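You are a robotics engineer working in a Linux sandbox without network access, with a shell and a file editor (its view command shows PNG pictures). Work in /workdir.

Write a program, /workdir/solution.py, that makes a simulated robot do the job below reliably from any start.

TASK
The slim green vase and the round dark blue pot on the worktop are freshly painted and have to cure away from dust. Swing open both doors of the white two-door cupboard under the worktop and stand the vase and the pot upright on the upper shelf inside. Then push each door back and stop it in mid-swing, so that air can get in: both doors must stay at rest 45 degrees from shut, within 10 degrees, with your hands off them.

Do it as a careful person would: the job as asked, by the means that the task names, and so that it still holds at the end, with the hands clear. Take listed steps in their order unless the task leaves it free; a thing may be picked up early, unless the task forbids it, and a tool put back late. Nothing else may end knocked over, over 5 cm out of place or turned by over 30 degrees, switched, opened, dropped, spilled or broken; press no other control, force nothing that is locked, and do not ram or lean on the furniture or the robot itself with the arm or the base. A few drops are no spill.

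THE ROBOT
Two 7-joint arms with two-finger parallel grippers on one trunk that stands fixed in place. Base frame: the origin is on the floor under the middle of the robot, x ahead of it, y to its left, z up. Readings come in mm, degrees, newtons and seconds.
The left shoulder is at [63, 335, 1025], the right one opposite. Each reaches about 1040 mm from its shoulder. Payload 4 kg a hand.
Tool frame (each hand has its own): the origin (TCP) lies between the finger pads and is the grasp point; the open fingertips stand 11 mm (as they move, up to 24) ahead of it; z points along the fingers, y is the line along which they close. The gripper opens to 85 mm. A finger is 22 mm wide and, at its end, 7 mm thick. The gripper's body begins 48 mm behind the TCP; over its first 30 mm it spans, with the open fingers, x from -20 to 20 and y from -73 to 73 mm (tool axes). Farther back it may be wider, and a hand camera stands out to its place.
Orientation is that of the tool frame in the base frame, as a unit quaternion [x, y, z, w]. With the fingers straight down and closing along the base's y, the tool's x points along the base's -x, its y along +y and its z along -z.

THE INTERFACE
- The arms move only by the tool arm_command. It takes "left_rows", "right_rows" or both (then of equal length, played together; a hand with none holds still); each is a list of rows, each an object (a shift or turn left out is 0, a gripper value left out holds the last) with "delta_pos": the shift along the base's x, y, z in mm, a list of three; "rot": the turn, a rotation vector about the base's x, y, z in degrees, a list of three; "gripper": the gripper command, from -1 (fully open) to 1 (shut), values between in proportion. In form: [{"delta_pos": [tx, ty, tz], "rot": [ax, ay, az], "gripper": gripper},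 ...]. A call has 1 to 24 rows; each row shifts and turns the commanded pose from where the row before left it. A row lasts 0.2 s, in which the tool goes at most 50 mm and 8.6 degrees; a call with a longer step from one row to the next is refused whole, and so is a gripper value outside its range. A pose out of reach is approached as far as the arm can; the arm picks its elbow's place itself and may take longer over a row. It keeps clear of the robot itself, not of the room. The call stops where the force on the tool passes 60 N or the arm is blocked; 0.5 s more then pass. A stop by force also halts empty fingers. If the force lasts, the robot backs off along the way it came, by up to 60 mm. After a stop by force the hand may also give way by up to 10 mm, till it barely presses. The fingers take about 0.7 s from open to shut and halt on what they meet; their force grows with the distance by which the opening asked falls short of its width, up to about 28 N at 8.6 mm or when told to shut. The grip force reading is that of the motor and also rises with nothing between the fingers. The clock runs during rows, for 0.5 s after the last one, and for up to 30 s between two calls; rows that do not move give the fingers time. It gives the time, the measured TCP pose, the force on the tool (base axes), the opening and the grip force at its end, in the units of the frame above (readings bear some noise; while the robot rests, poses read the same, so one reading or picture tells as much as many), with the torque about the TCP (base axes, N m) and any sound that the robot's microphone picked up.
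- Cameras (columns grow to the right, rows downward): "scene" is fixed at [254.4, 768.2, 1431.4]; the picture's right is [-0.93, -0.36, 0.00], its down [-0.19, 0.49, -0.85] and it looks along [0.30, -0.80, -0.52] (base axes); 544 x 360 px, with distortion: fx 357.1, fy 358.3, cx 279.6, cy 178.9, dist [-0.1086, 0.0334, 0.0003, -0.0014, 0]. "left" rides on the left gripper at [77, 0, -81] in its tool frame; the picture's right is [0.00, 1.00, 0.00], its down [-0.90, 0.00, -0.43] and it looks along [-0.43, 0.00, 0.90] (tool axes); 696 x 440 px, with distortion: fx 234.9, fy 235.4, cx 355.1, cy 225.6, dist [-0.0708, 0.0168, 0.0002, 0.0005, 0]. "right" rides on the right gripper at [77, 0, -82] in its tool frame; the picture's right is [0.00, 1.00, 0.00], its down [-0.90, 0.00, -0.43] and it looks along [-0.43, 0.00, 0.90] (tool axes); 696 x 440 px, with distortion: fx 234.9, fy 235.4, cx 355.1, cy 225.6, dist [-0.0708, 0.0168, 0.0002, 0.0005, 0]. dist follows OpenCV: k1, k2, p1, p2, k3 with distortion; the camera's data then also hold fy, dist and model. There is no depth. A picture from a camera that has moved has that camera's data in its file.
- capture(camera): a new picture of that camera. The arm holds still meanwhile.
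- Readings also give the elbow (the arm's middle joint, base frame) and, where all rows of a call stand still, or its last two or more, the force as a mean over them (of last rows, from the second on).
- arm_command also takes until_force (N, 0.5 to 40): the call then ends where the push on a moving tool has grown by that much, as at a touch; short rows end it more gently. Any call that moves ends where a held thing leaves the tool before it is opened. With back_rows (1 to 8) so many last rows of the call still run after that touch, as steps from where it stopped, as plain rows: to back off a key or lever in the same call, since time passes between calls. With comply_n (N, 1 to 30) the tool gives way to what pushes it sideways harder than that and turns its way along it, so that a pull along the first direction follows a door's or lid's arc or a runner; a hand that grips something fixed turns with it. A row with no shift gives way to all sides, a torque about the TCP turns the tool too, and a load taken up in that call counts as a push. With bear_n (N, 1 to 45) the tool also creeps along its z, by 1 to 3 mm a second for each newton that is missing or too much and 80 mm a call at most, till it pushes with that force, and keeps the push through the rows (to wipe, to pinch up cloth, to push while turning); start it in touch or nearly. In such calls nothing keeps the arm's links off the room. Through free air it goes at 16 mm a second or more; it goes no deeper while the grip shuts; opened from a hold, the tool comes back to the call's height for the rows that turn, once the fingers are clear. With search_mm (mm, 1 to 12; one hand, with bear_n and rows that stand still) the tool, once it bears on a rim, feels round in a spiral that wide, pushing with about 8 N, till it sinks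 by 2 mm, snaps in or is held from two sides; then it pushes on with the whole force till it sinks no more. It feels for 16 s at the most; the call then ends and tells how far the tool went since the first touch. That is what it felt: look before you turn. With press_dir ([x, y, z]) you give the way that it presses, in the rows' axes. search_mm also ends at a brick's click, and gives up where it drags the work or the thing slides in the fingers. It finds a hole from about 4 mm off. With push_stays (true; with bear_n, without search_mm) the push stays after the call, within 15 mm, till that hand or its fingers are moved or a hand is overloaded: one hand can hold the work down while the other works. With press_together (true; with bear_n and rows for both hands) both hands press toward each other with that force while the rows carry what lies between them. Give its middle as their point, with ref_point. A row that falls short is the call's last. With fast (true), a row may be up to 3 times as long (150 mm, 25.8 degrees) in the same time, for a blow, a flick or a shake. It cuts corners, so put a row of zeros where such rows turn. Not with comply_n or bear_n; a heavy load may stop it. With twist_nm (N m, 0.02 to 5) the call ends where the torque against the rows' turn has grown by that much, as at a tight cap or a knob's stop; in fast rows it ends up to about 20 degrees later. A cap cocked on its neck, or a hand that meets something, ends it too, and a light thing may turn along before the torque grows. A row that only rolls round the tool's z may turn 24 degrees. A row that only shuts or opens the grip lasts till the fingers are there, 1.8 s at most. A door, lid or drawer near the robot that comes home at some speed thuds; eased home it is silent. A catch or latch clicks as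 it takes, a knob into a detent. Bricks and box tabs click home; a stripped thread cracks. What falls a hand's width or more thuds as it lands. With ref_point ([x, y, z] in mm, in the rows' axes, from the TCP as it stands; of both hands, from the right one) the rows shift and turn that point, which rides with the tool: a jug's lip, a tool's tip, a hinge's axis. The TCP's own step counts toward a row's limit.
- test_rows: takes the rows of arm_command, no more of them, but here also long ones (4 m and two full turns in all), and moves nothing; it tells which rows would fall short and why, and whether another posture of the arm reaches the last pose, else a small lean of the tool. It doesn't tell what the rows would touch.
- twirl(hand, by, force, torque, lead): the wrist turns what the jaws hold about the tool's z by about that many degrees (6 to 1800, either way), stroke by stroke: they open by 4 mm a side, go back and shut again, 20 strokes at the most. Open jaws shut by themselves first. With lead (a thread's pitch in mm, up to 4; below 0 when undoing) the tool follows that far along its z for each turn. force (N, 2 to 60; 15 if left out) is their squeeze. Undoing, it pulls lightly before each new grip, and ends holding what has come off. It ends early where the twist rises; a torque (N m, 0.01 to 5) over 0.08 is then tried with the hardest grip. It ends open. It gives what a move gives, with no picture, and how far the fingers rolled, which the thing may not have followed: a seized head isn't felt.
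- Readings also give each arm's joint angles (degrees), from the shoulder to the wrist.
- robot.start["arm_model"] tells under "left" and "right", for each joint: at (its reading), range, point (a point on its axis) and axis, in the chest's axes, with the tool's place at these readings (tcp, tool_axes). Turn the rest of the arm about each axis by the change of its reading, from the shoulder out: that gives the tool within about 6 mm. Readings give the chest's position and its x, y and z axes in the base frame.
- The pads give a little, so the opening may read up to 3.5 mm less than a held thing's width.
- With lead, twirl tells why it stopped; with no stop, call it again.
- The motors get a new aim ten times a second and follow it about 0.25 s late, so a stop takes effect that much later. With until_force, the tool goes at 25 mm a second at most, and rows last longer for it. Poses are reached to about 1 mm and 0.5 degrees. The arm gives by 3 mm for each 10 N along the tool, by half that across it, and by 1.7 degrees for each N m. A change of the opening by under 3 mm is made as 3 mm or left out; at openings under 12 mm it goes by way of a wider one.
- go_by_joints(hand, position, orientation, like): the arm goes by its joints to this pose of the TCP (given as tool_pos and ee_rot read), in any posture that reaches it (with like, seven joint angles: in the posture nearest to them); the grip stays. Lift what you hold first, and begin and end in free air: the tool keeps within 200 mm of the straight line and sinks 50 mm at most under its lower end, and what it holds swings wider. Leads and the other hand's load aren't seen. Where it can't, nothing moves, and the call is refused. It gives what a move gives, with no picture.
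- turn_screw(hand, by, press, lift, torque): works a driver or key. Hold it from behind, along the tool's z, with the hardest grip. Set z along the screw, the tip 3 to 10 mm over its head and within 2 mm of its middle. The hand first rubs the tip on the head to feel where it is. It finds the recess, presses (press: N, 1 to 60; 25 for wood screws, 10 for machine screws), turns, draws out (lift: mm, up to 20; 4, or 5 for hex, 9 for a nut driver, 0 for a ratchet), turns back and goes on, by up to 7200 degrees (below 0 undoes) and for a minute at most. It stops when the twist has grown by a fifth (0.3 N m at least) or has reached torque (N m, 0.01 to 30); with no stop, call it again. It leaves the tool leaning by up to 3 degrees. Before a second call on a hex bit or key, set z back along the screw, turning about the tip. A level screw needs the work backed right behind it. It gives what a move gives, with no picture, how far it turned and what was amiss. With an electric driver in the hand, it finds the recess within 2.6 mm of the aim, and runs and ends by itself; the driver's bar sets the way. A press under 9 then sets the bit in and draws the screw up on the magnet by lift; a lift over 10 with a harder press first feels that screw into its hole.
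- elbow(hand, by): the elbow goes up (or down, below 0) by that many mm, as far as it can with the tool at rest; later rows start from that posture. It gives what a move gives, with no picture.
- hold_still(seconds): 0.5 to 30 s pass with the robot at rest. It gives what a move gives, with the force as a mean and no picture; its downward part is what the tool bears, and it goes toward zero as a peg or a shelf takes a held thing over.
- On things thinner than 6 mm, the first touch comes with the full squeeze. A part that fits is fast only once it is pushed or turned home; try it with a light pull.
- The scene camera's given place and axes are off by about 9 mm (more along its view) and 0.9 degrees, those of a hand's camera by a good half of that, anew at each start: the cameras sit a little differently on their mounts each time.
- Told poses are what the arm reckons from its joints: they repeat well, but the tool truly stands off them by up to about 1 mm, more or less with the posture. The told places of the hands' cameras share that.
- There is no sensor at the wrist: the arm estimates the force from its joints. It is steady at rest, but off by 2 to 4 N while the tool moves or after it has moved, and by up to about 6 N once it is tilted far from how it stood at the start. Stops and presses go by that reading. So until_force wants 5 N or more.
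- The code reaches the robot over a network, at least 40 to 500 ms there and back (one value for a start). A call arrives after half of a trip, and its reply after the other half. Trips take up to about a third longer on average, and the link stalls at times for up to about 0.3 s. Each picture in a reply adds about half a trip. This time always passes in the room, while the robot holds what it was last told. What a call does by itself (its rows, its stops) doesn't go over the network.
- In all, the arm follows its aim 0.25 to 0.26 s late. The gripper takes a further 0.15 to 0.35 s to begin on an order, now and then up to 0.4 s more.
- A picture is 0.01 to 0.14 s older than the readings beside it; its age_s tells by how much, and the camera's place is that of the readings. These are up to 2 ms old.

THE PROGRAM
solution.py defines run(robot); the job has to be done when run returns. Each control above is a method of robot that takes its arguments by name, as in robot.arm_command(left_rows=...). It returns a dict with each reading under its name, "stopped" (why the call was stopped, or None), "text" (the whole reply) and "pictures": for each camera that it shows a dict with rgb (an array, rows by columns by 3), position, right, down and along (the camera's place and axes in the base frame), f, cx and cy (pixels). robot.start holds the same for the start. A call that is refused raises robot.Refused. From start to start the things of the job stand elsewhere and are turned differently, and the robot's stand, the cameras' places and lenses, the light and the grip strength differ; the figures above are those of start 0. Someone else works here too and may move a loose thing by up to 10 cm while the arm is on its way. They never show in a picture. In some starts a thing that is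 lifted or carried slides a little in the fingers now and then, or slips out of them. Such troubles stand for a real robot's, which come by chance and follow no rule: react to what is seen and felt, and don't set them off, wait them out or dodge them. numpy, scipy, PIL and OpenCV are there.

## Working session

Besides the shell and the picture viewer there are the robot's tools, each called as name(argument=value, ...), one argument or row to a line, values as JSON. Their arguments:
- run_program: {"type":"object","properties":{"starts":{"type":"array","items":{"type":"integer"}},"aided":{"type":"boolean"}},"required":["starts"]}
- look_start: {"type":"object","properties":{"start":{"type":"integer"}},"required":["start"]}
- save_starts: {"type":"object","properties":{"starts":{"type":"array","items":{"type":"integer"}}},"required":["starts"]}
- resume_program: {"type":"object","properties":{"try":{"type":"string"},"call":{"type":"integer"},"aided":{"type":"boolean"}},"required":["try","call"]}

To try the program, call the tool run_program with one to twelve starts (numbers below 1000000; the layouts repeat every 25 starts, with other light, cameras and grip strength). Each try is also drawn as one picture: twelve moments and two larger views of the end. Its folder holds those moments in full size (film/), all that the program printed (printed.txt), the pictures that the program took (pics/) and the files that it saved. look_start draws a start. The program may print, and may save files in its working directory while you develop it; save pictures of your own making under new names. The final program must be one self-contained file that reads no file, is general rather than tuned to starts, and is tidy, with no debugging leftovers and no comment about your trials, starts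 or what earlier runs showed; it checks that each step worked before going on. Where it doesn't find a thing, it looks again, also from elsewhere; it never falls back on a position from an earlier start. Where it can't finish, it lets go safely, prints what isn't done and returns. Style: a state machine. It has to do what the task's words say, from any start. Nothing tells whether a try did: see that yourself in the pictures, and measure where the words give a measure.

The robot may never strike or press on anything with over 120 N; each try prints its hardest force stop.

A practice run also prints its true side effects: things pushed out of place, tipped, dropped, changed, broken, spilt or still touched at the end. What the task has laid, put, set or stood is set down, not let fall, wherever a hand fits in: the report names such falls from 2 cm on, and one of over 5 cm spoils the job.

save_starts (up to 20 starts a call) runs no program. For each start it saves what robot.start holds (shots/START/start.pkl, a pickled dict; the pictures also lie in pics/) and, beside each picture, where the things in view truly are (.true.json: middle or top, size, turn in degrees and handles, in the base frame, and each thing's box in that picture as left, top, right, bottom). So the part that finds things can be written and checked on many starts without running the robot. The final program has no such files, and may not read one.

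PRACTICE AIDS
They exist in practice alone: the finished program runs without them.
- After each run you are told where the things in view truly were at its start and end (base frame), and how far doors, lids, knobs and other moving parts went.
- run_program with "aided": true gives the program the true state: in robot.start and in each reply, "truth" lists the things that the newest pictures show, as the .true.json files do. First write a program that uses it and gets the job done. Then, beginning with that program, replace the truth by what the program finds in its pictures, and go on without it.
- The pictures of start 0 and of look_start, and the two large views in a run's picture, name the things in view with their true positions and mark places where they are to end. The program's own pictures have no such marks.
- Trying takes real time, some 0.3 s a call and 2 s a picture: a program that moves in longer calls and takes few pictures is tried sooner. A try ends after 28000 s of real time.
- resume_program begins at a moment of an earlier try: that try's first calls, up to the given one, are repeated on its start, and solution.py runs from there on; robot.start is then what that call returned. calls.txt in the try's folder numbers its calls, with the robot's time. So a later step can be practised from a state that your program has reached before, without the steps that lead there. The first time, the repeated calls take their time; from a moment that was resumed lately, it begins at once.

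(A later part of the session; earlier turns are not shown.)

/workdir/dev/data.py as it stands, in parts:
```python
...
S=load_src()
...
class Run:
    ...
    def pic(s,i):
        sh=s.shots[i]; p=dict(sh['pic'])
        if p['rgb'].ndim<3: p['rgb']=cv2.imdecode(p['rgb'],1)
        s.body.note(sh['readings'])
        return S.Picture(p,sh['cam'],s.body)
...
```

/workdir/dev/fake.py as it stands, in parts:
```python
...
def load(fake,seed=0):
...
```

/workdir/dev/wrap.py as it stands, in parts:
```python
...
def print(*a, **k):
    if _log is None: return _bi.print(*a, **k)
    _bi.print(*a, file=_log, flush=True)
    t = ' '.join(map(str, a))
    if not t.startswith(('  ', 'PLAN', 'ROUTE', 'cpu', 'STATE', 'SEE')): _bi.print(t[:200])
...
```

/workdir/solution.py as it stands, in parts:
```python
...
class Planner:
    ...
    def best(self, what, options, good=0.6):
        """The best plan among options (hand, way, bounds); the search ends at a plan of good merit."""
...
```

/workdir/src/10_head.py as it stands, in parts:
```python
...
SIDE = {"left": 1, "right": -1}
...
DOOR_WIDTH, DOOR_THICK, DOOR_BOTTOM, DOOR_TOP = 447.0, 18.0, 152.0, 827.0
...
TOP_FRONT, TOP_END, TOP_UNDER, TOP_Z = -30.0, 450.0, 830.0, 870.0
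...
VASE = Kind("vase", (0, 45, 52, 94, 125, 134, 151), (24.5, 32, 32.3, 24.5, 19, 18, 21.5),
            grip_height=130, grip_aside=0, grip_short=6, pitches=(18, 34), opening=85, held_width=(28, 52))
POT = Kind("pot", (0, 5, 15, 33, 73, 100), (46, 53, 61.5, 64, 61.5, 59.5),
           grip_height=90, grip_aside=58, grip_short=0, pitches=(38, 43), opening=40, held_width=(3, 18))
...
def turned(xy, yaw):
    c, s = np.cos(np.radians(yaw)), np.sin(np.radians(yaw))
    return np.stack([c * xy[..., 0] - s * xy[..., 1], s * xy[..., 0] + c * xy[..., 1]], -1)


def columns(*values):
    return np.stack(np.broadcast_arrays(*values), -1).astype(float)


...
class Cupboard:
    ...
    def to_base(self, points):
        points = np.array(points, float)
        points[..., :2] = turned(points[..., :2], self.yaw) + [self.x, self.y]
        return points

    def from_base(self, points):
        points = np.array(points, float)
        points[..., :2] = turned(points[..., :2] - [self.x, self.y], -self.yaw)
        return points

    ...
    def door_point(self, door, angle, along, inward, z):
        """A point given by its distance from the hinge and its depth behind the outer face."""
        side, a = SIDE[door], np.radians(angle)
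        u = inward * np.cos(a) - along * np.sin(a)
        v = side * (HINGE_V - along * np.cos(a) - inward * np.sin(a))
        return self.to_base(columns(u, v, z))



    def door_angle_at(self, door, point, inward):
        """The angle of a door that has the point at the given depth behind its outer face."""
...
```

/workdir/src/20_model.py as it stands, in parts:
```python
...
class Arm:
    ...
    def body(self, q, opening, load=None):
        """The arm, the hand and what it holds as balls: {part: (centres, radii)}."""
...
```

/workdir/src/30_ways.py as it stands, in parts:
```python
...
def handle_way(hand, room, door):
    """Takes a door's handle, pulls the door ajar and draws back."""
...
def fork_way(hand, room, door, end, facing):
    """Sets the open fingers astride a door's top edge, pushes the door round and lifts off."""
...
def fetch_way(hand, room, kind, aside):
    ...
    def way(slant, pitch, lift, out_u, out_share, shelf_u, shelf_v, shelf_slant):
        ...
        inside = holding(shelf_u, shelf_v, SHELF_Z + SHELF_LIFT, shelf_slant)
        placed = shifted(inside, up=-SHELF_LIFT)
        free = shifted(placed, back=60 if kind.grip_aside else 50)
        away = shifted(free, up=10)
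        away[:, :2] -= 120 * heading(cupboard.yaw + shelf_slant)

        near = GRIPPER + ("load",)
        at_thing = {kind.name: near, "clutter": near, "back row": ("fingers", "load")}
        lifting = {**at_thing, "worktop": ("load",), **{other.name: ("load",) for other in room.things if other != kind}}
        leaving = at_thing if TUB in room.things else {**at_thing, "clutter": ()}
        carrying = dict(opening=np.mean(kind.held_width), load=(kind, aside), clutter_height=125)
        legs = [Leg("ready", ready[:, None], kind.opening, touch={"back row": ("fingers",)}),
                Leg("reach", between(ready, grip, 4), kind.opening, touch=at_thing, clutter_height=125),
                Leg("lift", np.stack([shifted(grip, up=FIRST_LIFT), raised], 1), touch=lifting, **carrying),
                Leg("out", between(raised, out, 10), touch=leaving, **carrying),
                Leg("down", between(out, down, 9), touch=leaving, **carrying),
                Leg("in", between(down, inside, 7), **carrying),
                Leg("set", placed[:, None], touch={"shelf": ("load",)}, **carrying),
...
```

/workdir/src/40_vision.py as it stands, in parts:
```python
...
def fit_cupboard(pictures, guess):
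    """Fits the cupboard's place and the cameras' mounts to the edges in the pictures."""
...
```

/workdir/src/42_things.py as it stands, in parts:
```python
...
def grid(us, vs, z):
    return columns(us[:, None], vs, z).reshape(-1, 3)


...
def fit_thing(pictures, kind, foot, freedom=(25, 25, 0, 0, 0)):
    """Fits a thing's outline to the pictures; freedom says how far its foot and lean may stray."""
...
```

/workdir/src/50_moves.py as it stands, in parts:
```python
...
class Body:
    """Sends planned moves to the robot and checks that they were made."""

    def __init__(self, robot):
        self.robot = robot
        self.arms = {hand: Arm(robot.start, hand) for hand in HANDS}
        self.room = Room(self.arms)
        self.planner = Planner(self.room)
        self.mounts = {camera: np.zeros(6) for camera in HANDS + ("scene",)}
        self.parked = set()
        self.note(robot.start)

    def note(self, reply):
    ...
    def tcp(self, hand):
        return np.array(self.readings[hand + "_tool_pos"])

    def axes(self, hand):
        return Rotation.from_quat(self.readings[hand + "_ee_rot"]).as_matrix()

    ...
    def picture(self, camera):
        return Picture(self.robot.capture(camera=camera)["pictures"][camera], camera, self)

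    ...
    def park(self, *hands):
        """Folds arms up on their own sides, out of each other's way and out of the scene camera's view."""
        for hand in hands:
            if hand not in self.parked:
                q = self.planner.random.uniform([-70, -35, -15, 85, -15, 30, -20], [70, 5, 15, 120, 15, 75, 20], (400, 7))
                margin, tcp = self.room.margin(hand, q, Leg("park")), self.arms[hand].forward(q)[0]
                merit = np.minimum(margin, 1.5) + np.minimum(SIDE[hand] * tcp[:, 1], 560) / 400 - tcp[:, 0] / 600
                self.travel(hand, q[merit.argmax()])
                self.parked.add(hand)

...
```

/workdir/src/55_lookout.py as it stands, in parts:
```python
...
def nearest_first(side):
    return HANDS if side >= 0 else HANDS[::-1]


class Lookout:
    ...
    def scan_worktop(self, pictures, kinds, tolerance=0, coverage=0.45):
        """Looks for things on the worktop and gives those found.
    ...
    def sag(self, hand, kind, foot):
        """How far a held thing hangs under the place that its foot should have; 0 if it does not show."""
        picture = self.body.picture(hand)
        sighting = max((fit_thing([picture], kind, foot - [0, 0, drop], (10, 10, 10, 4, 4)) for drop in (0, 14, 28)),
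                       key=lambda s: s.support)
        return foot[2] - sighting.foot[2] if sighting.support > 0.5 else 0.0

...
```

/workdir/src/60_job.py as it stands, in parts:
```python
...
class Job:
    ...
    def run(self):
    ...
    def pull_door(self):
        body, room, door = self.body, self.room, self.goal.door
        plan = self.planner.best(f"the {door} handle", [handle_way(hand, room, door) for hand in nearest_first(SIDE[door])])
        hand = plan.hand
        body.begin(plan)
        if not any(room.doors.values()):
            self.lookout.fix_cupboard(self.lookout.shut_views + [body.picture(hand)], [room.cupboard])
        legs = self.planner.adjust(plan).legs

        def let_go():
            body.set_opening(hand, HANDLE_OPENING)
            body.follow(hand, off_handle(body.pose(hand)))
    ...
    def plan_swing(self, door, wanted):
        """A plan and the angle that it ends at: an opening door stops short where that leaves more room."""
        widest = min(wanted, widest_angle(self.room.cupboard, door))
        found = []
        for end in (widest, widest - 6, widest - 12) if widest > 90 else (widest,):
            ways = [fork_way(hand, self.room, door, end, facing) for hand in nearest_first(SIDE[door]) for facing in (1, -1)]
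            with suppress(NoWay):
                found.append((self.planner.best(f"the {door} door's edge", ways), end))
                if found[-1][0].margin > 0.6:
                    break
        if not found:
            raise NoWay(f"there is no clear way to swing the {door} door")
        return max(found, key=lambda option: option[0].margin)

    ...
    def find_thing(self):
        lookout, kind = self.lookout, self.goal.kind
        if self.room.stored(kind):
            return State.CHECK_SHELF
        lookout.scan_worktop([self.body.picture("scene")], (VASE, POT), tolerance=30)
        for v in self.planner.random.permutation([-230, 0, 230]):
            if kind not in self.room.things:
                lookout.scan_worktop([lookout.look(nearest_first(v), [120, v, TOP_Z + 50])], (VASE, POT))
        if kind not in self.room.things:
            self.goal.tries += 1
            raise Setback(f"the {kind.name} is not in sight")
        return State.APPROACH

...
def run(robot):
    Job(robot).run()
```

```bash
cd /workdir && cat src/40_vision.py src/41_doors.py; cat dev/wrap.py dev/build.py; ls; ls runs 2>/dev/null | tail
```

```text
# ---------------------------------------------------------------- pictures

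class Picture:
    """A camera's picture, with the parts that the robot itself hides left blank."""

    def __init__(self, data, camera, body):
        self.camera = camera
        self.mount = body.mounts[camera]      # the camera's shift and turn from its told place
        self.position = np.array(data["position"], float)
        self.axes = np.array([data["right"], data["down"], data["along"]], float)
        self.focal = np.array([data["f"], data.get("fy", data["f"])])
        self.centre = np.array([data["cx"], data["cy"]])
        self.lens = list(data.get("dist", [0] * 5))
        self.rgb = np.asarray(data["rgb"], np.float32)[..., :3]
        self.hidden = self.robot_mask(body)
        self.light = self.blanked(np.log(self.rgb.mean(2) + 8))
        self.red = self.blanked(np.log(self.rgb[..., 0] + 8))

    def blanked(self, layer):
        layer = layer.astype(np.float32)
        layer[self.hidden] = np.nan
        return layer

    def project(self, points, mount=None):
        """Pixels of points in the base frame; NaN for those behind the camera."""
        mount = self.mount if mount is None else mount
        turn = Rotation.from_rotvec(mount[3:], degrees=True).as_matrix()
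        local = ((points - self.position) @ self.axes.T - mount[:3]) @ turn
        depth = np.where(local[..., 2] > 5, local[..., 2], np.nan)
        x, y = local[..., 0] / depth, local[..., 1] / depth
        k1, k2, p1, p2, k3 = self.lens
        r2 = np.minimum(x * x + y * y, 5)
        scale = 1 + r2 * (k1 + r2 * (k2 + r2 * k3))
        return columns(x * scale + 2 * p1 * x * y + p2 * (r2 + 2 * x * x),
                       y * scale + 2 * p2 * x * y + p1 * (r2 + 2 * y * y)) * self.focal + self.centre

    @staticmethod
    def sample(layer, pixels):
        """A layer's values at pixels; NaN outside the picture."""
        flat = np.nan_to_num(pixels, nan=-9).reshape(-1, 2)
        values = map_coordinates(layer, flat[:, ::-1].T, order=1, cval=np.nan)
        return values.reshape(pixels.shape[:-1])

    def at(self, layer, points):
        return self.sample(layer, self.project(points))

    def robot_mask(self, body):
        mask = np.zeros(self.rgb.shape[:2], np.uint8)

        def cover(points):
            pixels = self.project(points)
            pixels = pixels[np.isfinite(pixels[:, 0])].clip(-2000, 2000)
            if len(pixels) > 2:
                cv2.fillConvexPoly(mask, cv2.convexHull(pixels.astype(np.int32)), 1)

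        spokes = np.array([d for d in np.ndindex(3, 3, 3) if d != (1, 1, 1)]) - 1.0
        spokes /= np.linalg.norm(spokes, axis=1, keepdims=True)
        for hand, arm in body.arms.items():
            if hand == self.camera:
                for block in finger_blocks(body.width(hand)):
                    cover(body.tcp(hand) + block @ body.axes(hand).T)
                continue
            for centres, radii in arm.body(body.room.postures[hand][None], body.width(hand)).values():
                for centre, radius in zip(centres[0], radii):
                    cover(centre + (radius + 12) * spokes)
        return mask > 0


def finger_blocks(opening):
    """Convex blocks, in the tool's frame, that cover the gripper as its own camera sees it."""
    half, tip = opening / 2, 24 - 13 * (opening / FULL_OPENING) ** 2
    finger = [(half - 3, tip + 2), (half + 10, tip + 2), (half - 3, tip - 42), (half + 18, tip - 42)]
    link = [(half - 3, tip - 42), (half + 27, tip - 48), (8, -66), (half / 2 + 50, -78), (8, -95)]
    blocks = [np.array([(x, side * y, z) for y, z in outline for x in (-depth, depth)])
              for side in (-1, 1) for outline, depth in ((finger, 13), (link, 18))]
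    return blocks + [np.array([(x, y, z) for x in (-22, 22) for y in (-40, 40) for z in (-60, -95)])]


def total(values, axis):
    return np.nansum(values, axis)


def mean_seen(values, axis, least=1):
    """The mean of the values that are not NaN; NaN where there are too few."""
    count = np.isfinite(values).sum(axis)
    return np.where(count >= least, np.nansum(values, axis) / np.maximum(count, 1), np.nan)


def rise(profile, gap):
    """How much a profile climbs across each place of its last axis."""
    padded = np.pad(profile, [(0, 0)] * (profile.ndim - 1) + [(gap, gap)], constant_values=np.nan)
    return padded[..., 2 * gap:] - padded[..., :-2 * gap]


def groove(profile, gap):
    """How far each place of a profile's last axis lies under both of its sides."""
    padded = np.pad(profile, [(0, 0)] * (profile.ndim - 1) + [(gap, gap)], constant_values=np.nan)
    return np.minimum(padded[..., 2 * gap:], padded[..., :-2 * gap]) - profile


# ---------------------------------------------------------------- finding the cupboard

@dataclass
class Edge:
    """A straight edge of the furniture, in the cupboard's frame."""
    name: str
    start: tuple
    end: tuple
    bright_side: tuple = None     # a direction from the edge to its brighter side; None for a dark gap
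    face: tuple = (0, 0, 1)       # it is seen only from this side

    def pieces(self, length=90, samples=14):
        start, end = np.array(self.start, float), np.array(self.end, float)
        count = round(np.linalg.norm(end - start) / length)
        return np.linspace(start, end, count * samples).reshape(count, samples, 3)


FRONT = (-1, 0, 0)
EDGES = (Edge("front", (TOP_FRONT, -440, TOP_Z), (TOP_FRONT, 820, TOP_Z), (1, 0, 0)),
         Edge("end", (-15, -TOP_END, TOP_Z), (520, -TOP_END, TOP_Z), (0, 1, 0)),
         Edge("joint", (-15, TOP_END, TOP_Z), (520, TOP_END, TOP_Z)),
         Edge("seam", (0, 0, 170), (0, 0, 800), face=FRONT),
         Edge("hinge", (0, TOP_END, 170), (0, TOP_END, 800), face=FRONT))


def cupboard_guesses(pictures, count=4):
    """Rough places of the cupboard: lines where a worktop may begin, and the seam's place along each."""
    yaws, depths, along = np.arange(-66, 66.1, 1.5), np.arange(330, 1030, 6.0), np.arange(-900, 901, 40.0)
    grid = turned(columns(depths[None, None], along[None, :, None]), yaws[:, None, None])
    votes = 0
    for picture in pictures:
        smooth = picture.blanked(cv2.GaussianBlur(np.log(picture.rgb[..., 2] + 8), (0, 0), 1.2))
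        steps = rise(picture.at(smooth, columns(grid[..., 0], grid[..., 1], TOP_Z)), 2)
        votes = votes + maximum_filter1d(total(steps.clip(-0.15, 0.3), 1), 5 if picture.camera in HANDS else 9)
    guesses = []
    for _ in range(count):
        i, j = np.unravel_index(gaussian_filter1d(votes, 1).argmax(), votes.shape)
        votes[max(i - 2, 0):i + 3, max(j - 6, 0):j + 7] = 0
        line = Cupboard(*(depths[j] - TOP_FRONT) * heading(yaws[i]), yaws[i])
        guesses.append(Cupboard(*line.to_base([0, seam_along(pictures, line), 0])[:2], line.yaw))
    return guesses


def seam_along(pictures, line):
    """Where the edges that cross a line of furniture fit those of the cupboard best."""
    step = 2.0
    v = np.arange(-1500, 1501, step)
    votes = np.zeros(len(v))
    for picture in pictures:
        for edge in EDGES[1:]:
            points = edge.pieces(200, 24)[:, :, None] + columns(0, v, 0)
            profile = mean_seen(picture.at(picture.light, line.to_base(points)), 1, least=10)
            found = groove(profile, 4) / 0.12 if edge.bright_side is None else rise(profile, 5) / 0.4
            found = maximum_filter1d(np.nan_to_num(found).clip(0, 1), 15 if picture.camera in HANDS else 25)
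            votes += found.sum(0)
    votes[np.abs(v) > 1000] = 0
    return v[gaussian_filter1d(votes, 4).argmax()]


def edge_points(picture, cupboard, reach):
    """Pieces of the furniture's edges that show within reach pixels of where they should.

    Gives (edge's name, the piece's middle in the cupboard's frame, the pixel found, the normal)
    for each, and the number of pieces that were in view."""
    across = np.arange(-reach - 3, reach + 3.1, 0.5)
    eye = cupboard.from_base(picture.position)
    found, in_view = [], 0
    for edge in EDGES:
        if (eye - edge.start) @ edge.face < 60:
            continue
        for piece in edge.pieces():
            pixels = picture.project(cupboard.to_base(piece))
            middle = picture.project(cupboard.to_base(piece.mean(0)))
            run = pixels[-1] - pixels[0]
            if not np.linalg.norm(run) > 7:
                continue
            normal = np.array([-run[1], run[0]]) / np.linalg.norm(run)
            profile = mean_seen(picture.sample(picture.light, pixels[:, None] + across[:, None] * normal), 0, least=12)
            if np.isnan(profile[6:-6]).any():
                continue
            in_view += 1
            if edge.bright_side is None:
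                response = groove(profile, 6) / 0.05
            else:
                aside = picture.project(cupboard.to_base(piece.mean(0) + edge.bright_side)) - middle
                response = np.sign(aside @ normal) * rise(profile, 3) / 0.12
            response = gaussian_filter1d(np.nan_to_num(response), 1)
            peak = 6 + response[6:-6].argmax()
            low, top, high = response[peak - 1:peak + 2]
            if top > max(1, low, high):
                offset = across[peak] + 0.25 * (high - low) / (2 * top - low - high)
                found.append((edge.name, piece.mean(0), middle + offset * normal, normal))
    return found, in_view


@dataclass
class Fit:
    cupboard: Cupboard
    mounts: dict
    agreeing: Counter     # edge's name: how many of its pieces lie where the fit has them
    in_view: int

    @property
    def support(self):
        return sum(self.agreeing.values())

    @property
    def sure(self):
        crossing = sum(count >= 3 for name, count in self.agreeing.items() if name != "front")
        return self.support >= max(30, 0.55 * self.in_view) and crossing >= 2


def fit_cupboard(pictures, guess):
    """Fits the cupboard's place and the cameras' mounts to the edges in the pictures."""
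    cameras = sorted({picture.camera for picture in pictures})
    spread = np.concatenate([[3.5, 3.5, 6, 0.4, 0.4, 0.4] if camera in HANDS else [7, 7, 12, 0.7, 0.7, 0.7]
                             for camera in cameras])
    mounts = [next(p.mount for p in pictures if p.camera == camera) for camera in cameras]
    before = np.concatenate(mounts)
    state = np.concatenate([[guess.x, guess.y, guess.yaw], before])

    def assign(values):
        for mount, value in zip(mounts, values.reshape(-1, 6)):
            mount[:] = value

    def misses(state):
        assign(state[3:])
        return np.concatenate([((picture.project(Cupboard(*state[:3]).to_base(points)) - pixels) * normals).sum(1)
                               for picture, points, pixels, normals in marks] + [np.zeros(0)])

    for reach in (12, 6, 3):
        assign(state[3:])
        seen = [(picture, *edge_points(picture, Cupboard(*state[:3]), reach)) for picture in pictures]
        marks = [(picture, *map(np.array, list(zip(*found))[1:])) for picture, found, _ in seen if found]
        soft = reach / 6

        def residuals(state):
            off = np.nan_to_num(misses(state), nan=99) / soft
            return np.concatenate([np.sign(off) * np.sqrt(np.log1p(off ** 2)) * soft / 0.6, state[3:] / spread])

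        state = least_squares(residuals, state, x_scale=np.concatenate([[4, 4, 0.4], spread]), max_nfev=25).x
    names = [mark[0] for _, found, _ in seen for mark in found]
    agreeing = Counter(name for name, miss in zip(names, misses(state)) if abs(miss) < 1.2)
    assign(before)
    return Fit(Cupboard(*state[:3]), dict(zip(cameras, state[3:].reshape(-1, 6))), agreeing, sum(n for *_, n in seen))


def door_angle(picture, cupboard, door):
    """A door's angle by its top edge, which shows as a bright stripe from above; None if it does not show."""
    angles = np.arange(8, 112, 0.25)[:, None]
    along = np.linspace(120, DOOR_WIDTH - 10, 24)
    outer, near, far, inner = (picture.at(picture.light, cupboard.door_point(door, angles, along, inward, DOOR_TOP))
                               for inward in (-8, 5, DOOR_THICK - 5, DOOR_THICK + 8))
    contrast = np.minimum(near - outer, far - inner).clip(-0.3, 0.3) / 0.3
    contrast[cupboard.from_base(cupboard.door_point(door, angles, along, DOOR_THICK, 0))[..., 0] > TOP_FRONT - 15] = np.nan
    score = gaussian_filter1d(np.nan_to_num(mean_seen(contrast, 1, least=7)), 1.5)
    return angles[score.argmax(), 0] if score.max() > 0.45 else None


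# ================= dev wrapper
import pickle as _pk, time as _time, os as _os
np.set_printoptions(precision=1, suppress=True, linewidth=220)
_run = run
import builtins as _bi
_log = None if _os.environ.get('FAKE') else open('log.txt', 'w')
def print(*a, **k):
    if _log is None: return _bi.print(*a, **k)
    _bi.print(*a, file=_log, flush=True)
    t = ' '.join(map(str, a))
    if not t.startswith(('  ', 'PLAN', 'ROUTE', 'cpu', 'STATE', 'SEE')): _bi.print(t[:200])
class _Robot:
    def __init__(s, r):
        s.r = r; s.start = r.start; s.Refused = r.Refused; s.truth = {}; s.n = 0; s.shots = []; s.last = r.start; s.state = ''
        s.eat(r.start)
        for cam, p in r.start.get('pictures', {}).items(): s.keep(cam, p)
    def eat(s, rep):
        for t in rep.get('truth', []) or []: s.truth[t['name']] = t
    def keep(s, cam, p):
        if 'rgb' in p:
            s.shots.append(dict(n=s.n, cam=cam, pic=dict(p), truth=dict(s.truth), state=s.state, readings={k: v for k, v in s.last.items() if k not in ('pictures', 'text', 'truth', 'arm_model')}))
    def __getattr__(s, name):
        def call(**kw):
            try:
                rep = getattr(s.r, name)(**kw)
            except s.Refused as e:
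                print('  REFUSED', name, e); raise
            s.n += 1; s.eat(rep)
            if name == 'capture':
                s.keep(kw['camera'], rep['pictures'][kw['camera']])
                seen = {t['name']: t for t in rep.get('truth', []) or []}
                print(f"  {s.n} pic#{len(s.shots)-1} {kw['camera']}", *[f"{n.split()[0 if 'door' in n else -1]}:{t['now'] if 'door' in n else (t['centre'], t['tilt'])}" for n, t in seen.items() if any(w in n for w in ('door', 'vase', 'pot'))])
            elif name != 'test_rows':
                s.last = rep
                h = kw.get('hand') or ('left' if 'left_rows' in kw else 'right')
                extra = f"dq {np.abs(np.array(rep[h+'_joint angles'])-kw['like']).max():.0f}" if 'like' in kw else ''
                snd = [l for l in rep.get('text', '').split('\n') if any(w in l for w in ('sound', 'heard', 'short', 'microphone'))]
                print(f"  {s.n} t{rep['time']:.0f} {name[:5]} {h[0]} {np.array(rep[h+'_tool_pos'])} F{np.array(rep[h+'_contact_force'])} w{rep[h+'_gripper_width']} q{np.round(rep[h+'_joint angles']).astype(int)} {extra}", ('STOP ' + rep['stopped'][:110]) if rep['stopped'] else '', *snd)
            return rep
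        return call
    def true_cupboard(s):
        L = np.array(s.truth['left paint cupboard door']['pivot'][:2]); R = np.array(s.truth['right paint cupboard door']['pivot'][:2])
        return Cupboard(*(L + R) / 2, np.degrees(np.arctan2(-(L - R)[0], (L - R)[1])))
    def true_thing(s, kind):
        t = next(t for n, t in s.truth.items() if n.endswith(kind.name))
        return np.array(t['centre']) - [0, 0, kind.height / 2]
def _explain(self, p):
    room = self.room; arm = room.arms[p.hand]
    legs, _ = p.way(**{k: np.array([v]) for k, v in p.choice.items()})
    q = p.posture[None]; worst = []
    for leg in legs:
        for k in range(leg.poses.shape[1]):
            q1, ok = arm.inverse(leg.poses[:, k], q, 3); dq = np.abs(q1 - q).max(); q = q1
            c = [((30 - dq) / 14, 'jump'), (arm.slack(q)[0] / 16, 'limit'), (room.margin(p.hand, q, leg, k)[0] + .011, 'self')]
            for part, (cs, rs) in arm.body(q, leg.opening, leg.load).items():
                for solid, d in room.distances(p.hand, cs, leg, k):
                    if part not in (("upper",) if solid == "own base" else leg.touch.get(solid, ())):
                        c.append(((d - rs).min() / room.WANTED[part], f'{part}{(d-rs).argmin()}/{solid}'))
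            m = min(c); worst.append((round(float(m[0]), 2), f'{leg.name}{k}:{m[1]}'))
    return ' '.join(f'{b}={a}' for a, b in sorted(worst)[:3] if a < .9)
_best = Planner.best
def _b(self, what, options, **kw):
    t = _time.process_time(); p = _best(self, what, options, **kw)
    print(f"PLAN {what} {p.hand} margin {p.margin:.2f} merit {p.merit:.2f} {_time.process_time()-t:.1f}s", {k: round(v, 1 if abs(v) < 2 else None) for k, v in ((k, float(v)) for k, v in p.choice.items())}, np.round(p.posture).astype(int), _explain(self, p))
    return p
Planner.best = _b
_route = Planner.route
def _r(self, hand, goal, leg, **kw):
    t = _time.process_time(); r = _route(self, hand, goal, leg, **kw)
    if len(r) > 1: print(f"ROUTE {hand} {len(r)} {_time.process_time()-t:.1f}s")
    return r
Planner.route = _r
_adj = Planner.adjust
def _a(self, plan):
    p = _adj(self, plan); print(f"PLAN adjust margin {plan.margin:.2f}->{p.margin:.2f}", _explain(self, p)); return p
Planner.adjust = _a
def _spy(cls, name, show):
    f = getattr(cls, name)
    def g(self, *a, **k):
        t = _time.process_time(); r = f(self, *a, **k); print('SEE', name, show(self, a, r), f'{_time.process_time()-t:.1f}s'); return r
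    setattr(cls, name, g)
_spy(Lookout, 'fix_cupboard', lambda s, a, r: (r, s.room.cupboard and np.array([s.room.cupboard.x, s.room.cupboard.y, s.room.cupboard.yaw])))
_spy(Lookout, 'scan_worktop', lambda s, a, r: ([k.name for k in r], {k.name: v for k, v in s.room.things.items()}))
_spy(Lookout, 'still_there', lambda s, a, r: r)
_spy(Lookout, 'sag', lambda s, a, r: r and round(r, 1))
_spy(Lookout, 'on_shelf', lambda s, a, r: (r, s.room.things[a[1]]))
_spy(Lookout, 'measure_door', lambda s, a, r: (a[1], r, s.room.doors[a[1]]))
def _state(name):
    f = getattr(Job, name)
    def g(self):
        self.robot.state = name
        if name != 'choose': print('STATE', name, self.goal and self.goal.text)
        return f(self)
    setattr(Job, name, g)
for _s in State:
    if _s is not State.FINISH: _state(_s.name.lower())
def run(robot):
    r = _Robot(robot); t = _time.process_time()
    try:
        _run(r)
    finally:
        print('cpu', round(_time.process_time() - t))
        if r.shots and not _os.environ.get('FAKE'):
            for sh in r.shots: sh['pic']['rgb'] = cv2.imencode('.png', sh['pic']['rgb'])[1]
            _pk.dump(dict(shots=r.shots, arm_model=robot.start['arm_model']), open('shots.pkl', 'wb'))
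import sys,glob,py_compile
s=''.join(open(f).read() for f in sorted(glob.glob('/workdir/src/*.py')))
if 'dev' in sys.argv: s+=open('/workdir/dev/wrap.py').read()
if 'faults' in sys.argv: s+=open('/workdir/dev/faults.py').read()
open('/workdir/solution.py','w').write(s); compile(s,'solution.py','exec')
__pycache__
dev
pics
runs
shots
solution.py
src
src_proto
start0
tab.py
017_start123
017_start124
017_start125
017_start126
017_start127
017_start128
017_start129
017_start130
017_start131
017_start133
```

```bash
cd /workdir && cat dev/data.py dev/digest.py dev/slides.py; ls dev; ls runs | sed 's/_start.*//' | sort | uniq -c; nproc
```

```text
import pickle, glob, json, numpy as np, cv2
np.set_printoptions(precision=1,suppress=True,linewidth=220)
def run(path):
    d=pickle.load(open(path+'/shots.pkl','rb'))
    for s in d['shots']: s['pic']['rgb']=cv2.imdecode(s['pic']['rgb'],1)
    return d['shots']
def start(n):
    s=pickle.load(open(f'/workdir/shots/{n}/start.pkl','rb'))
    truth={}
    for f in glob.glob(f'/workdir/shots/{n}/pics/*.true.json'):
        j=json.load(open(f))
        for t in (j if isinstance(j,list) else j['things']): truth.setdefault(t['name'],t)
    return s,truth
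def cup(truth):
    L=np.array(truth['left paint cupboard door']['pivot'][:2]); R=np.array(truth['right paint cupboard door']['pivot'][:2])
    return (*(L+R)/2, np.degrees(np.arctan2(-(L-R)[0],(L-R)[1])))
def mont(ims,cols,out,scale=1):
    ims=[cv2.resize(i,None,fx=scale,fy=scale,interpolation=cv2.INTER_AREA if scale<1 else cv2.INTER_CUBIC) if scale!=1 else i for i in ims]
    ims=[np.dstack([i]*3) if i.ndim==2 else i for i in ims]
    h=max(i.shape[0] for i in ims);w=max(i.shape[1] for i in ims)
    M=np.zeros((h*((len(ims)+cols-1)//cols),w*cols,3),np.uint8)
    for k,i in enumerate(ims): M[k//cols*h:k//cols*h+i.shape[0],k%cols*w:k%cols*w+i.shape[1]]=i
    cv2.imwrite(out,M[...,::-1])
import types,os
def load_src():
    g={}
    import sys
    m=types.ModuleType('sol'); sys.modules['sol']=m
    exec(compile(''.join(open(f).read() for f in sorted(glob.glob('/workdir/src/*.py'))),'sol','exec'),m.__dict__)
    return m
S=load_src()
class FakeRobot:
    def __init__(s,start): s.start=start
class Run:
        s.name=path.split('/')[-1]
        if os.path.exists(path+'/shots.pkl'):
            d=pickle.load(open(path+'/shots.pkl','rb')); s.shots=d['shots']
            st=dict(s.shots[0]['readings'],arm_model=d['arm_model'])
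        else:
            st,truth=start(int(s.name)); s.shots=[dict(cam=c,pic=p,readings=st,truth=truth) for c,p in st['pictures'].items()]
        s.body=S.Body(FakeRobot(st)); s.body.mounts={c:np.zeros(6) for c in ('left','right','scene')}
        try: s.cup=S.Cupboard(*cup(s.shots[min(5,len(s.shots)-1)]['truth']))
        except KeyError: s.cup=None
    def pic(s,i):
        sh=s.shots[i]; p=dict(sh['pic'])
        if p['rgb'].ndim<3: p['rgb']=cv2.imdecode(p['rgb'],1)
        s.body.note(sh['readings'])
        return S.Picture(p,sh['cam'],s.body)
    def foot(s,i,kind):
        t=next(t for n,t in s.shots[i]['truth'].items() if n.endswith(kind.name)); return np.array(t['centre'])-[0,0,kind.height/2]
def runs(pat='01[012]'): return [Run(p) for p in sorted(glob.glob(f'/workdir/runs/{pat}_start*'))]
def fitted(pat='01[012]'):
    F=pickle.load(open('/workdir/dev/fits.pkl','rb')); out=[]
    for p in sorted(glob.glob(f'/workdir/runs/{pat}_start*')):
        if p.split('/')[-1] not in F: continue
        r=Run(p); c,m=F[r.name]; r.est=S.Cupboard(*c)
        for k in m: r.body.mounts[k][:]=m[k]
        yield r
import sys,glob,re
for p in sorted(glob.glob(f'/workdir/runs/{sys.argv[1]}_start*')):
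    L=open(p+'/log.txt').read().split('\n'); out=[]
    marg=[re.search(r'margin (\S+)',l)[1] for l in L if l.startswith('PLAN the')]
    sag=[l.split()[2] for l in L if l.startswith('SEE sag')]
    bad=[l[:150] for l in L if l.startswith(('Setback','Not done','  REFUSED')) or 'sound' in l or 'heard' in l or re.match(r'SEE (still_there|on_shelf|fix_cupboard) \(?False',l) or re.match(r"SEE measure_door \('\w+', False",l)]
    widths=[];st=''
    for l in L:
        if l.startswith('STATE'):
            st=l.split()[1]
            if st=='grip': widths.append([])
        elif st in('grip','carry') and (m:=re.search(r' w([\d.]+) ',l)): widths[-1].append(float(m[1]))
    print(p.split('start')[-1],'m',' '.join(m[1:] if m[0]=='0' else '1' for m in marg),'| sag',*[s[:s.find('.')] for s in sag],'| w',*[f'{w[0]:.0f}>{w[-1]:.0f}' for w in widths if w],'|',L[-2])
    for b in bad: print('    ',b)
import pickle,glob,numpy as np,sys
for f in sorted(glob.glob(f'/workdir/runs/{sys.argv[1]}_start*/shots.pkl')):
    sh=pickle.load(open(f,'rb'))['shots']; out=[];prev={}
    for i,s in enumerate(sh):
        r=s['readings']
        for n,t in s['truth'].items():
            if 'centre' in t and 'moves' not in t and 'cup' not in n:
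                c=np.array(t['centre']); h=s['cam']
                if n.endswith(('vase','pot')) and s['state'] in('grip','carry') and np.linalg.norm(c-r[h+'_tool_pos'])<100:
                    pot=n.endswith('pot'); dz=r[h+'_tool_pos'][2]-c[2]-(40 if pot else 57.5)
                    out.append(f"{n.split()[-1][0] if s['state']=='grip' else ''}{dz-pot*58*np.sin(np.radians(t['tilt'])):.0f}/{t['tilt']}")
                elif n in prev and c[2]>880 and prev[n][2]>880 and np.linalg.norm(c-prev[n])>20 and s['state'] not in('grip','carry','set_down'): out.append(f'MOVE:{n}:{i}:{s["state"]}:{np.linalg.norm(c-prev[n]):.0f}')
                prev[n]=c
    print(f.split('/')[-2][9:],*out,end=' | ')
__pycache__
build.py
cam.py
data.py
digest.py
exp_grip.py
fake.py
fakeall.sh
faults.py
fits.pkl
kin.py
lib.py
mont.py
slides.py
t_cup.py
t_door.py
t_fit.py
t_geo.py
t_hand.py
t_moved.py
t_tex.py
t_thing.py
t_tub.py
t_v.py
wrap.py
      1 002
      1 004
      1 005
      1 006
      1 007
      1 008
      1 009
      3 010
     12 011
     12 012
      2 013
      3 014
     12 015
      6 016
     12 017
2
```

```bash
cd /workdir && cat > dev/t_sag.py <<'E'
import sys,glob,numpy as np
sys.path.insert(0,'/workdir/dev')
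from data import *
rows=[]
for p in sorted(glob.glob('/workdir/runs/01[457]_start*')):
    r=Run(p)
    # mounts as the program fits them
    pics=[r.pic(i) for i in range(6) if r.shots[i]['state'] in ('','find_cupboard','survey')]
    fit=S.fit_cupboard(pics,r.cup)
    for k,m in fit.mounts.items(): r.body.mounts[k][:]=m
    for i,s in enumerate(r.shots):
        if s['state'] not in('grip','carry'): continue
        h=s['cam']; pic=r.pic(i); tcp=r.body.tcp(h); ax=r.body.axes(h)
        kind=min((S.VASE,S.POT),key=lambda k:np.linalg.norm(r.foot(i,k)-tcp))
        true=r.foot(i,kind)
        aside=np.sign((true-tcp)@ax[:,1]) if kind is S.POT else 0
        foot=tcp+ax@[0,aside*kind.grip_aside,kind.grip_short]-[0,0,kind.grip_height]
        res=[S.fit_thing([pic],kind,foot-[0,0,d],(10,10,10,4,4)) for d in (0,14,28)]
        est=[foot[2]-x.foot[2] for x in res]; sup=[x.support for x in res]
        b=int(np.argmax(sup))
        rows.append((r.name,i,kind.name,s['state'],foot[2]-true[2],est,sup))
        if abs(est[b]-(foot[2]-true[2]))>6 or foot[2]-true[2]>8:
            print(r.name,i,kind.name,s['state'],f'true {foot[2]-true[2]:.0f}','est',np.array(est),'sup',np.round(sup,2).tolist())
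import pickle; pickle.dump(rows,open('/tmp/sag.pkl','wb')); print(len(rows))
E
time python3 dev/t_sag.py
```

```text
014_start100 23 pot carry true 1 est [ 8.3  8.3 21.7] sup [0.98, 0.98, 0.74]
014_start108 16 vase carry true -0 est [-5.4 -3.7  7.8] sup [0.93, 0.93, 0.98]
014_start112 22 pot grip true -1 est [ 5.9  6.2 18.2] sup [1.0, 0.96, 0.52]
014_start112 23 pot carry true -2 est [ 4.3  4.4 17.8] sup [0.95, 0.95, 0.48]
015_start101 23 pot carry true 3 est [ 9.5  9.6 22.2] sup [0.98, 0.98, 0.56]
015_start102 16 vase carry true 7 est [-0.2 10.  18.1] sup [0.93, 0.87, 0.82]
015_start102 23 pot carry true 6 est [12.2 12.  16.9] sup [0.98, 0.98, 0.59]
015_start103 18 vase carry true 1 est [-5.7 -3.8 19. ] sup [0.98, 0.98, 0.91]
015_start104 22 pot grip true -1 est [ 3.6  6.9 22. ] sup [0.86, 0.91, 0.48]
015_start104 23 pot carry true 0 est [ 3.1  9.3 17. ] sup [0.9, 1.0, 0.44]
015_start107 22 pot grip true 2 est [ 4.6 10.7 12.1] sup [0.95, 1.0, 0.93]
015_start107 23 pot carry true 2 est [ 4.1 10.6 25. ] sup [0.93, 1.0, 0.67]
015_start110 23 pot carry true 1 est [ 5.   8.3 23.8] sup [0.91, 1.0, 0.64]
015_start113 16 vase carry true 1 est [-11.8  -8.2   8.7] sup [1.0, 1.0, 0.92]
015_start114 16 vase carry true 1 est [-9.2 -6.4 12.6] sup [0.9, 0.93, 0.95]
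015_start114 26 pot carry true 1 est [ 5.8  8.8 16.2] sup [0.9, 1.0, 0.4]
017_start126 15 vase grip true -0 est [-3.8 -2.3 14.9] sup [0.96, 0.94, 0.98]
017_start128 22 pot grip true 1 est [6.9 7.3 9.2] sup [0.95, 0.96, 0.94]
017_start130 23 pot carry true 3 est [10.  10.2 17.8] sup [1.0, 1.0, 0.55]
017_start133 23 pot carry true -1 est [ 5.7 11.6 15.8] sup [1.0, 0.87, 0.62]
106
real	0m39.261s
user	0m38.919s
sys	0m0.312s
```

```bash
cd /workdir && cat > dev/t_sag.py <<'E'
import sys,glob,numpy as np
sys.path.insert(0,'/workdir/dev')
from data import *
rows=[]
for p in sorted(glob.glob('/workdir/runs/01[4567]_start*')):
    r=Run(p)
    pics=[r.pic(i) for i in range(6) if r.shots[i]['state'] in ('','find_cupboard','survey')]
    fit=S.fit_cupboard(pics,r.cup)
    for k,m in fit.mounts.items(): r.body.mounts[k][:]=m
    for i,s in enumerate(r.shots):
        if s['state'] not in('grip','carry'): continue
        h=s['cam']; pic=r.pic(i); tcp=r.body.tcp(h); ax=r.body.axes(h)
        kind=min((S.VASE,S.POT),key=lambda k:np.linalg.norm(r.foot(i,k)-tcp))
        true=r.foot(i,kind)
        if np.linalg.norm(true-tcp)>200: continue
        aside=np.sign((true-tcp)@ax[:,1]) if kind is S.POT else 0
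        foot0=tcp+ax@[0,aside*kind.grip_aside,kind.grip_short]-[0,0,kind.grip_height]
        for fake in (0,22):
            foot=foot0+[0,0,fake]
            res=[S.fit_thing([pic],kind,foot-[0,0,d],(10,10,10,4,4)) for d in (0,14,28)]
            rows.append((r.name,i,kind.name,fake,foot[2]-true[2],[foot[2]-x.foot[2] for x in res],[x.support for x in res]))
import pickle; pickle.dump(rows,open('/tmp/sag.pkl','wb')); print(len(rows))
E
time python3 dev/t_sag.py; python3 - <<'E'
import pickle,numpy as np
rows=pickle.load(open('/tmp/sag.pkl','rb'))
for kind in('vase','pot'):
  for fake in (0,22):
    for pen in (0,.002,.004,.007):
        e=[]
        for n,i,k,f,true,est,sup in rows:
            if k==kind and f==fake:
                b=np.argmax(np.array(sup)-pen*np.array([0,14,28])); e.append((est[b] if sup[b]>.5 else 0)-true)
        print(kind,fake,pen,len(e),np.round(np.percentile(e,[0,5,25,50,75,95,100]),0))
print([r for r in rows if r[3]==0 and r[4]>8])
E
```

```text
280
vase 0 0 69 [-13.  -5.  -3.  -1.  -0.   2.  15.]
vase 0 0.002 69 [-13.  -6.  -3.  -2.  -1.   0.   2.]
vase 0 0.004 69 [-13.  -6.  -3.  -2.  -1.   0.   4.]
vase 0 0.007 69 [-13.  -6.  -3.  -2.  -1.   0.   4.]
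vase 22 0 69 [-51. -10.  -6.  -3.  -2.  -0.   3.]
vase 22 0.002 69 [-51. -11.  -6.  -4.  -3.  -1.   3.]
vase 22 0.004 69 [-51. -14.  -6.  -4.  -3.  -1.   0.]
vase 22 0.007 69 [-51. -18.  -7.  -4.  -3.  -1.   0.]
pot 0 0 71 [-1.  0.  3.  5.  6.  8.  9.]
pot 0 0.002 71 [-1. -0.  3.  5.  6.  8.  9.]
pot 0 0.004 71 [-1. -1.  2.  4.  6.  8.  9.]
pot 0 0.007 71 [-1. -1.  2.  4.  5.  7.  8.]
pot 22 0 71 [-1. -1.  2.  4.  5.  8.  9.]
pot 22 0.002 71 [-2. -1.  1.  3.  5.  8.  9.]
pot 22 0.004 71 [-4. -2. -1.  1.  4.  7.  8.]
pot 22 0.007 71 [-17.  -2.  -1.   1.   3.   6.   8.]
[('016_start118', 15, 'vase', 0, np.float64(28.92858248489597), [np.float64(3.6213433660482224), np.float64(25.229083433896108), np.float64(29.482229585543337)], [np.float64(0.2857142857142857), np.float64(0.6545454545454545), np.float64(0.6610169491525424)]), ('016_start118', 33, 'pot', 0, np.float64(27.72319860104915), [np.float64(27.227114177085923), np.float64(27.325197417587447), np.float64(27.258166741606374)], [np.float64(0.9777777777777777), np.float64(0.9777777777777777), np.float64(0.8666666666666667)]), ('016_start118', 45, 'pot', 0, np.float64(20.954904801924272), [np.float64(21.991098979223466), np.float64(26.885666614222032), np.float64(27.029796220785443)], [np.float64(0.9318181818181818), np.float64(0.9777777777777777), np.float64(0.9777777777777777)])]
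real	1m0.201s
user	1m0.005s
sys	0m0.284s
```

```bash
cd /workdir && python3 - <<'E'
import re
def sub(f,a,b):
    s=open(f).read(); assert s.count(a)==1,(f,a,s.count(a)); open(f,'w').write(s.replace(a,b))
sub('src/60_job.py','''        lookout.scan_worktop([self.body.picture("scene")], (VASE, POT), tolerance=30)
''','''        # The scene camera is far off: on a retry it does not overrule what a hand has seen.
        doubtful = [thing for thing in (VASE, POT) if self.goal.tries == 1 or thing not in self.room.things]
        if doubtful:
            lookout.scan_worktop([self.body.picture("scene")], doubtful, tolerance=30)
''')
sub('src/55_lookout.py','''        sighting = max((fit_thing([picture], kind, foot - [0, 0, drop], (10, 10, 10, 4, 4)) for drop in (0, 14, 28)),
                       key=lambda s: s.support)
''','''        sightings = [fit_thing([picture], kind, foot - [0, 0, drop], (10, 10, 10, 4, 4)) for drop in (0, 14, 28)]
        sighting = max(sightings, key=lambda s: s.support - abs(foot[2] - s.foot[2]) / 300)
''')
sub('src/60_job.py','''        plan = self.planner.best(f"the {door} handle", [handle_way(hand, room, door) for hand in nearest_first(SIDE[door])])
''','''        ways = [handle_way(hand, room, door) for hand in nearest_first(SIDE[door])]
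        plan = self.planner.best(f"the {door} handle", ways)
''')
sub('src/60_job.py','''            ways = [fork_way(hand, self.room, door, end, facing) for hand in nearest_first(SIDE[door]) for facing in (1, -1)]
''','''            ways = [fork_way(hand, self.room, door, end, facing)
                    for hand in nearest_first(SIDE[door]) for facing in (1, -1)]
''')
sub('src/50_moves.py','''                q = self.planner.random.uniform([-70, -35, -15, 85, -15, 30, -20], [70, 5, 15, 120, 15, 75, 20], (400, 7))
''','''                q = self.planner.random.uniform(*self.FOLDED_POSTURES, (400, 7))
''')
sub('src/50_moves.py','''    """Sends planned moves to the robot and checks that they were made."""
''','''    """Sends planned moves to the robot and checks that they were made."""

    FOLDED_POSTURES = ([-70, -35, -15, 85, -15, 30, -20], [70, 5, 15, 120, 15, 75, 20])
''')
sub('src/41_doors.py','''    contrast[cupboard.from_base(cupboard.door_point(door, angles, along, DOOR_THICK, 0))[..., 0] > TOP_FRONT - 15] = np.nan
''','''    depth = cupboard.from_base(cupboard.door_point(door, angles, along, DOOR_THICK, DOOR_TOP))[..., 0]
    contrast[depth > TOP_FRONT - 15] = np.nan     # hidden under the worktop
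''')
sub('src/30_ways.py','''        lifting = {**at_thing, "worktop": ("load",), **{other.name: ("load",) for other in room.things if other != kind}}
''','''        neighbours = ["worktop"] + [other.name for other in room.things if other != kind]
        lifting = {**at_thing, **dict.fromkeys(neighbours, ("load",))}
''')
sub('src/10_head.py','''        return self.to_base(columns(u, v, z))



''','''        return self.to_base(columns(u, v, z))

''')
E
python3 dev/build.py && awk 'length>120{print FILENAME": "FNR}' solution.py; python3 - <<'E'
import ast,re,collections
src=open('/workdir/solution.py').read(); t=ast.parse(src)
words=collections.Counter(re.findall(r'[A-Za-z_]\w*',src))
defs=set()
for n in ast.walk(t):
    if isinstance(n,(ast.FunctionDef,ast.ClassDef)): defs.add(n.name)
    if isinstance(n,ast.alias): defs.add(n.asname or n.name)
    if isinstance(n,ast.Name) and isinstance(n.ctx,ast.Store): defs.add(n.id)
    if isinstance(n,ast.Attribute) and isinstance(n.ctx,ast.Store): defs.add(n.attr)
    if isinstance(n,ast.arg): defs.add(n.arg)
print(sorted(d for d in defs if words[d]<2))
for f in ast.walk(t):
    if isinstance(f,ast.FunctionDef):
        st={n.id for n in ast.walk(f) if isinstance(n,ast.Name) and isinstance(n.ctx,ast.Store)}|{a.arg for a in f.args.args}
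        ld={n.id for n in ast.walk(f) if isinstance(n,ast.Name) and isinstance(n.ctx,ast.Load)}
        u=st-ld-{'_','self'}
        if u: print(f.name,u)
        sh=st&{d.name for d in t.body if isinstance(d,(ast.FunctionDef,ast.ClassDef))}
        if sh: print('shadow',f.name,sh)
E
python3 dev/build.py dev
```

```text
['approach', 'carry', 'check_doors', 'check_shelf', 'choose', 'find_cupboard', 'find_thing', 'pull_door', 'put_back', 'recover', 'set_down', 'survey', 'swing_door']
shadow cupboard_guesses {'grid'}
shadow edge_points {'run'}
```

```bash
cd /workdir && python3 - <<'E'
def sub(f,a,b,n=1):
    s=open(f).read(); assert s.count(a)==n,(f,a,s.count(a)); open(f,'w').write(s.replace(a,b))
f='src/40_vision.py'
sub(f,'    grid = turned(columns(depths','    lines = turned(columns(depths')
sub(f,'columns(grid[..., 0], grid[..., 1], TOP_Z)','columns(lines[..., 0], lines[..., 1], TOP_Z)')
sub(f,'''            run = pixels[-1] - pixels[0]
            if not np.linalg.norm(run) > 7:
                continue
            normal = np.array([-run[1], run[0]]) / np.linalg.norm(run)
''','''            span = pixels[-1] - pixels[0]
            if not np.linalg.norm(span) > 7:
                continue
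            normal = np.array([-span[1], span[0]]) / np.linalg.norm(span)
''')
E
python3 dev/build.py dev
```

```text
(no output)
```

run_program(
  starts=[127],
  aided=true,
)

```text
start 127: the program ran to its end; ended at 407 s after 160 calls; force stops 0; side effects: none; picture: runs/018_start127/film.png
truly, at the start (base frame, mm): left paint cupboard door middle [657.0, 3.0, 490.0], turned to 0.0 degrees (shut 0.0, open 108.0); right paint cupboard door middle [657.0, -445.0, 490.0], turned to 0.0 degrees (shut 0.0, open 108.0); poured vase middle [874.0, -138.0, 945.0], turned -37.0 degrees; marbled pot middle [676.0, -253.0, 920.0], turned -177.0 degrees; kitchen scale tare button middle [784.0, 63.0, 889.0], slid to -0.0 (shut 0.0, open 2.0); kitchen scale middle [870.0, 118.0, 879.0], turned -90.0 degrees
truly, at the end (base frame, mm): left paint cupboard door middle [497.0, 61.0, 490.0], turned to 44.5 degrees (shut 0.0, open 108.0); right paint cupboard door middle [496.0, -504.0, 490.0], turned to 44.8 degrees (shut 0.0, open 108.0); poured vase middle [780.0, -40.0, 575.0], turned -39.0 degrees; top paint cupboard shelf top [930.0, -221.0, 500.0], turned -90.0 degrees; marbled pot middle [779.0, -510.0, 550.0], turned 179.0 degrees
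truly, parts that move: left paint cupboard door turns from 0 (shut) to 108 (open) degrees: 0 at the start, 0 to 97 on the way, 44.5 at the end; right paint cupboard door turns from 0 (shut) to 108 (open) degrees: 0 at the start, 0 to 95.7 on the way, 44.8 at the end; kitchen scale tare button slides from 0 (shut) to 2 (open) mm: -0 at the start, -0 to -0 on the way, -0 at the end; top supply chest drawer slides from 0 (shut) to 445 (open) mm: 0 at the start, 0 to 0 on the way, 0 at the end
Setback in APPROACH: the vase has been moved
The left door stands at 44.8 degrees.
The right door stands at 44.2 degrees.
The job is done.
```

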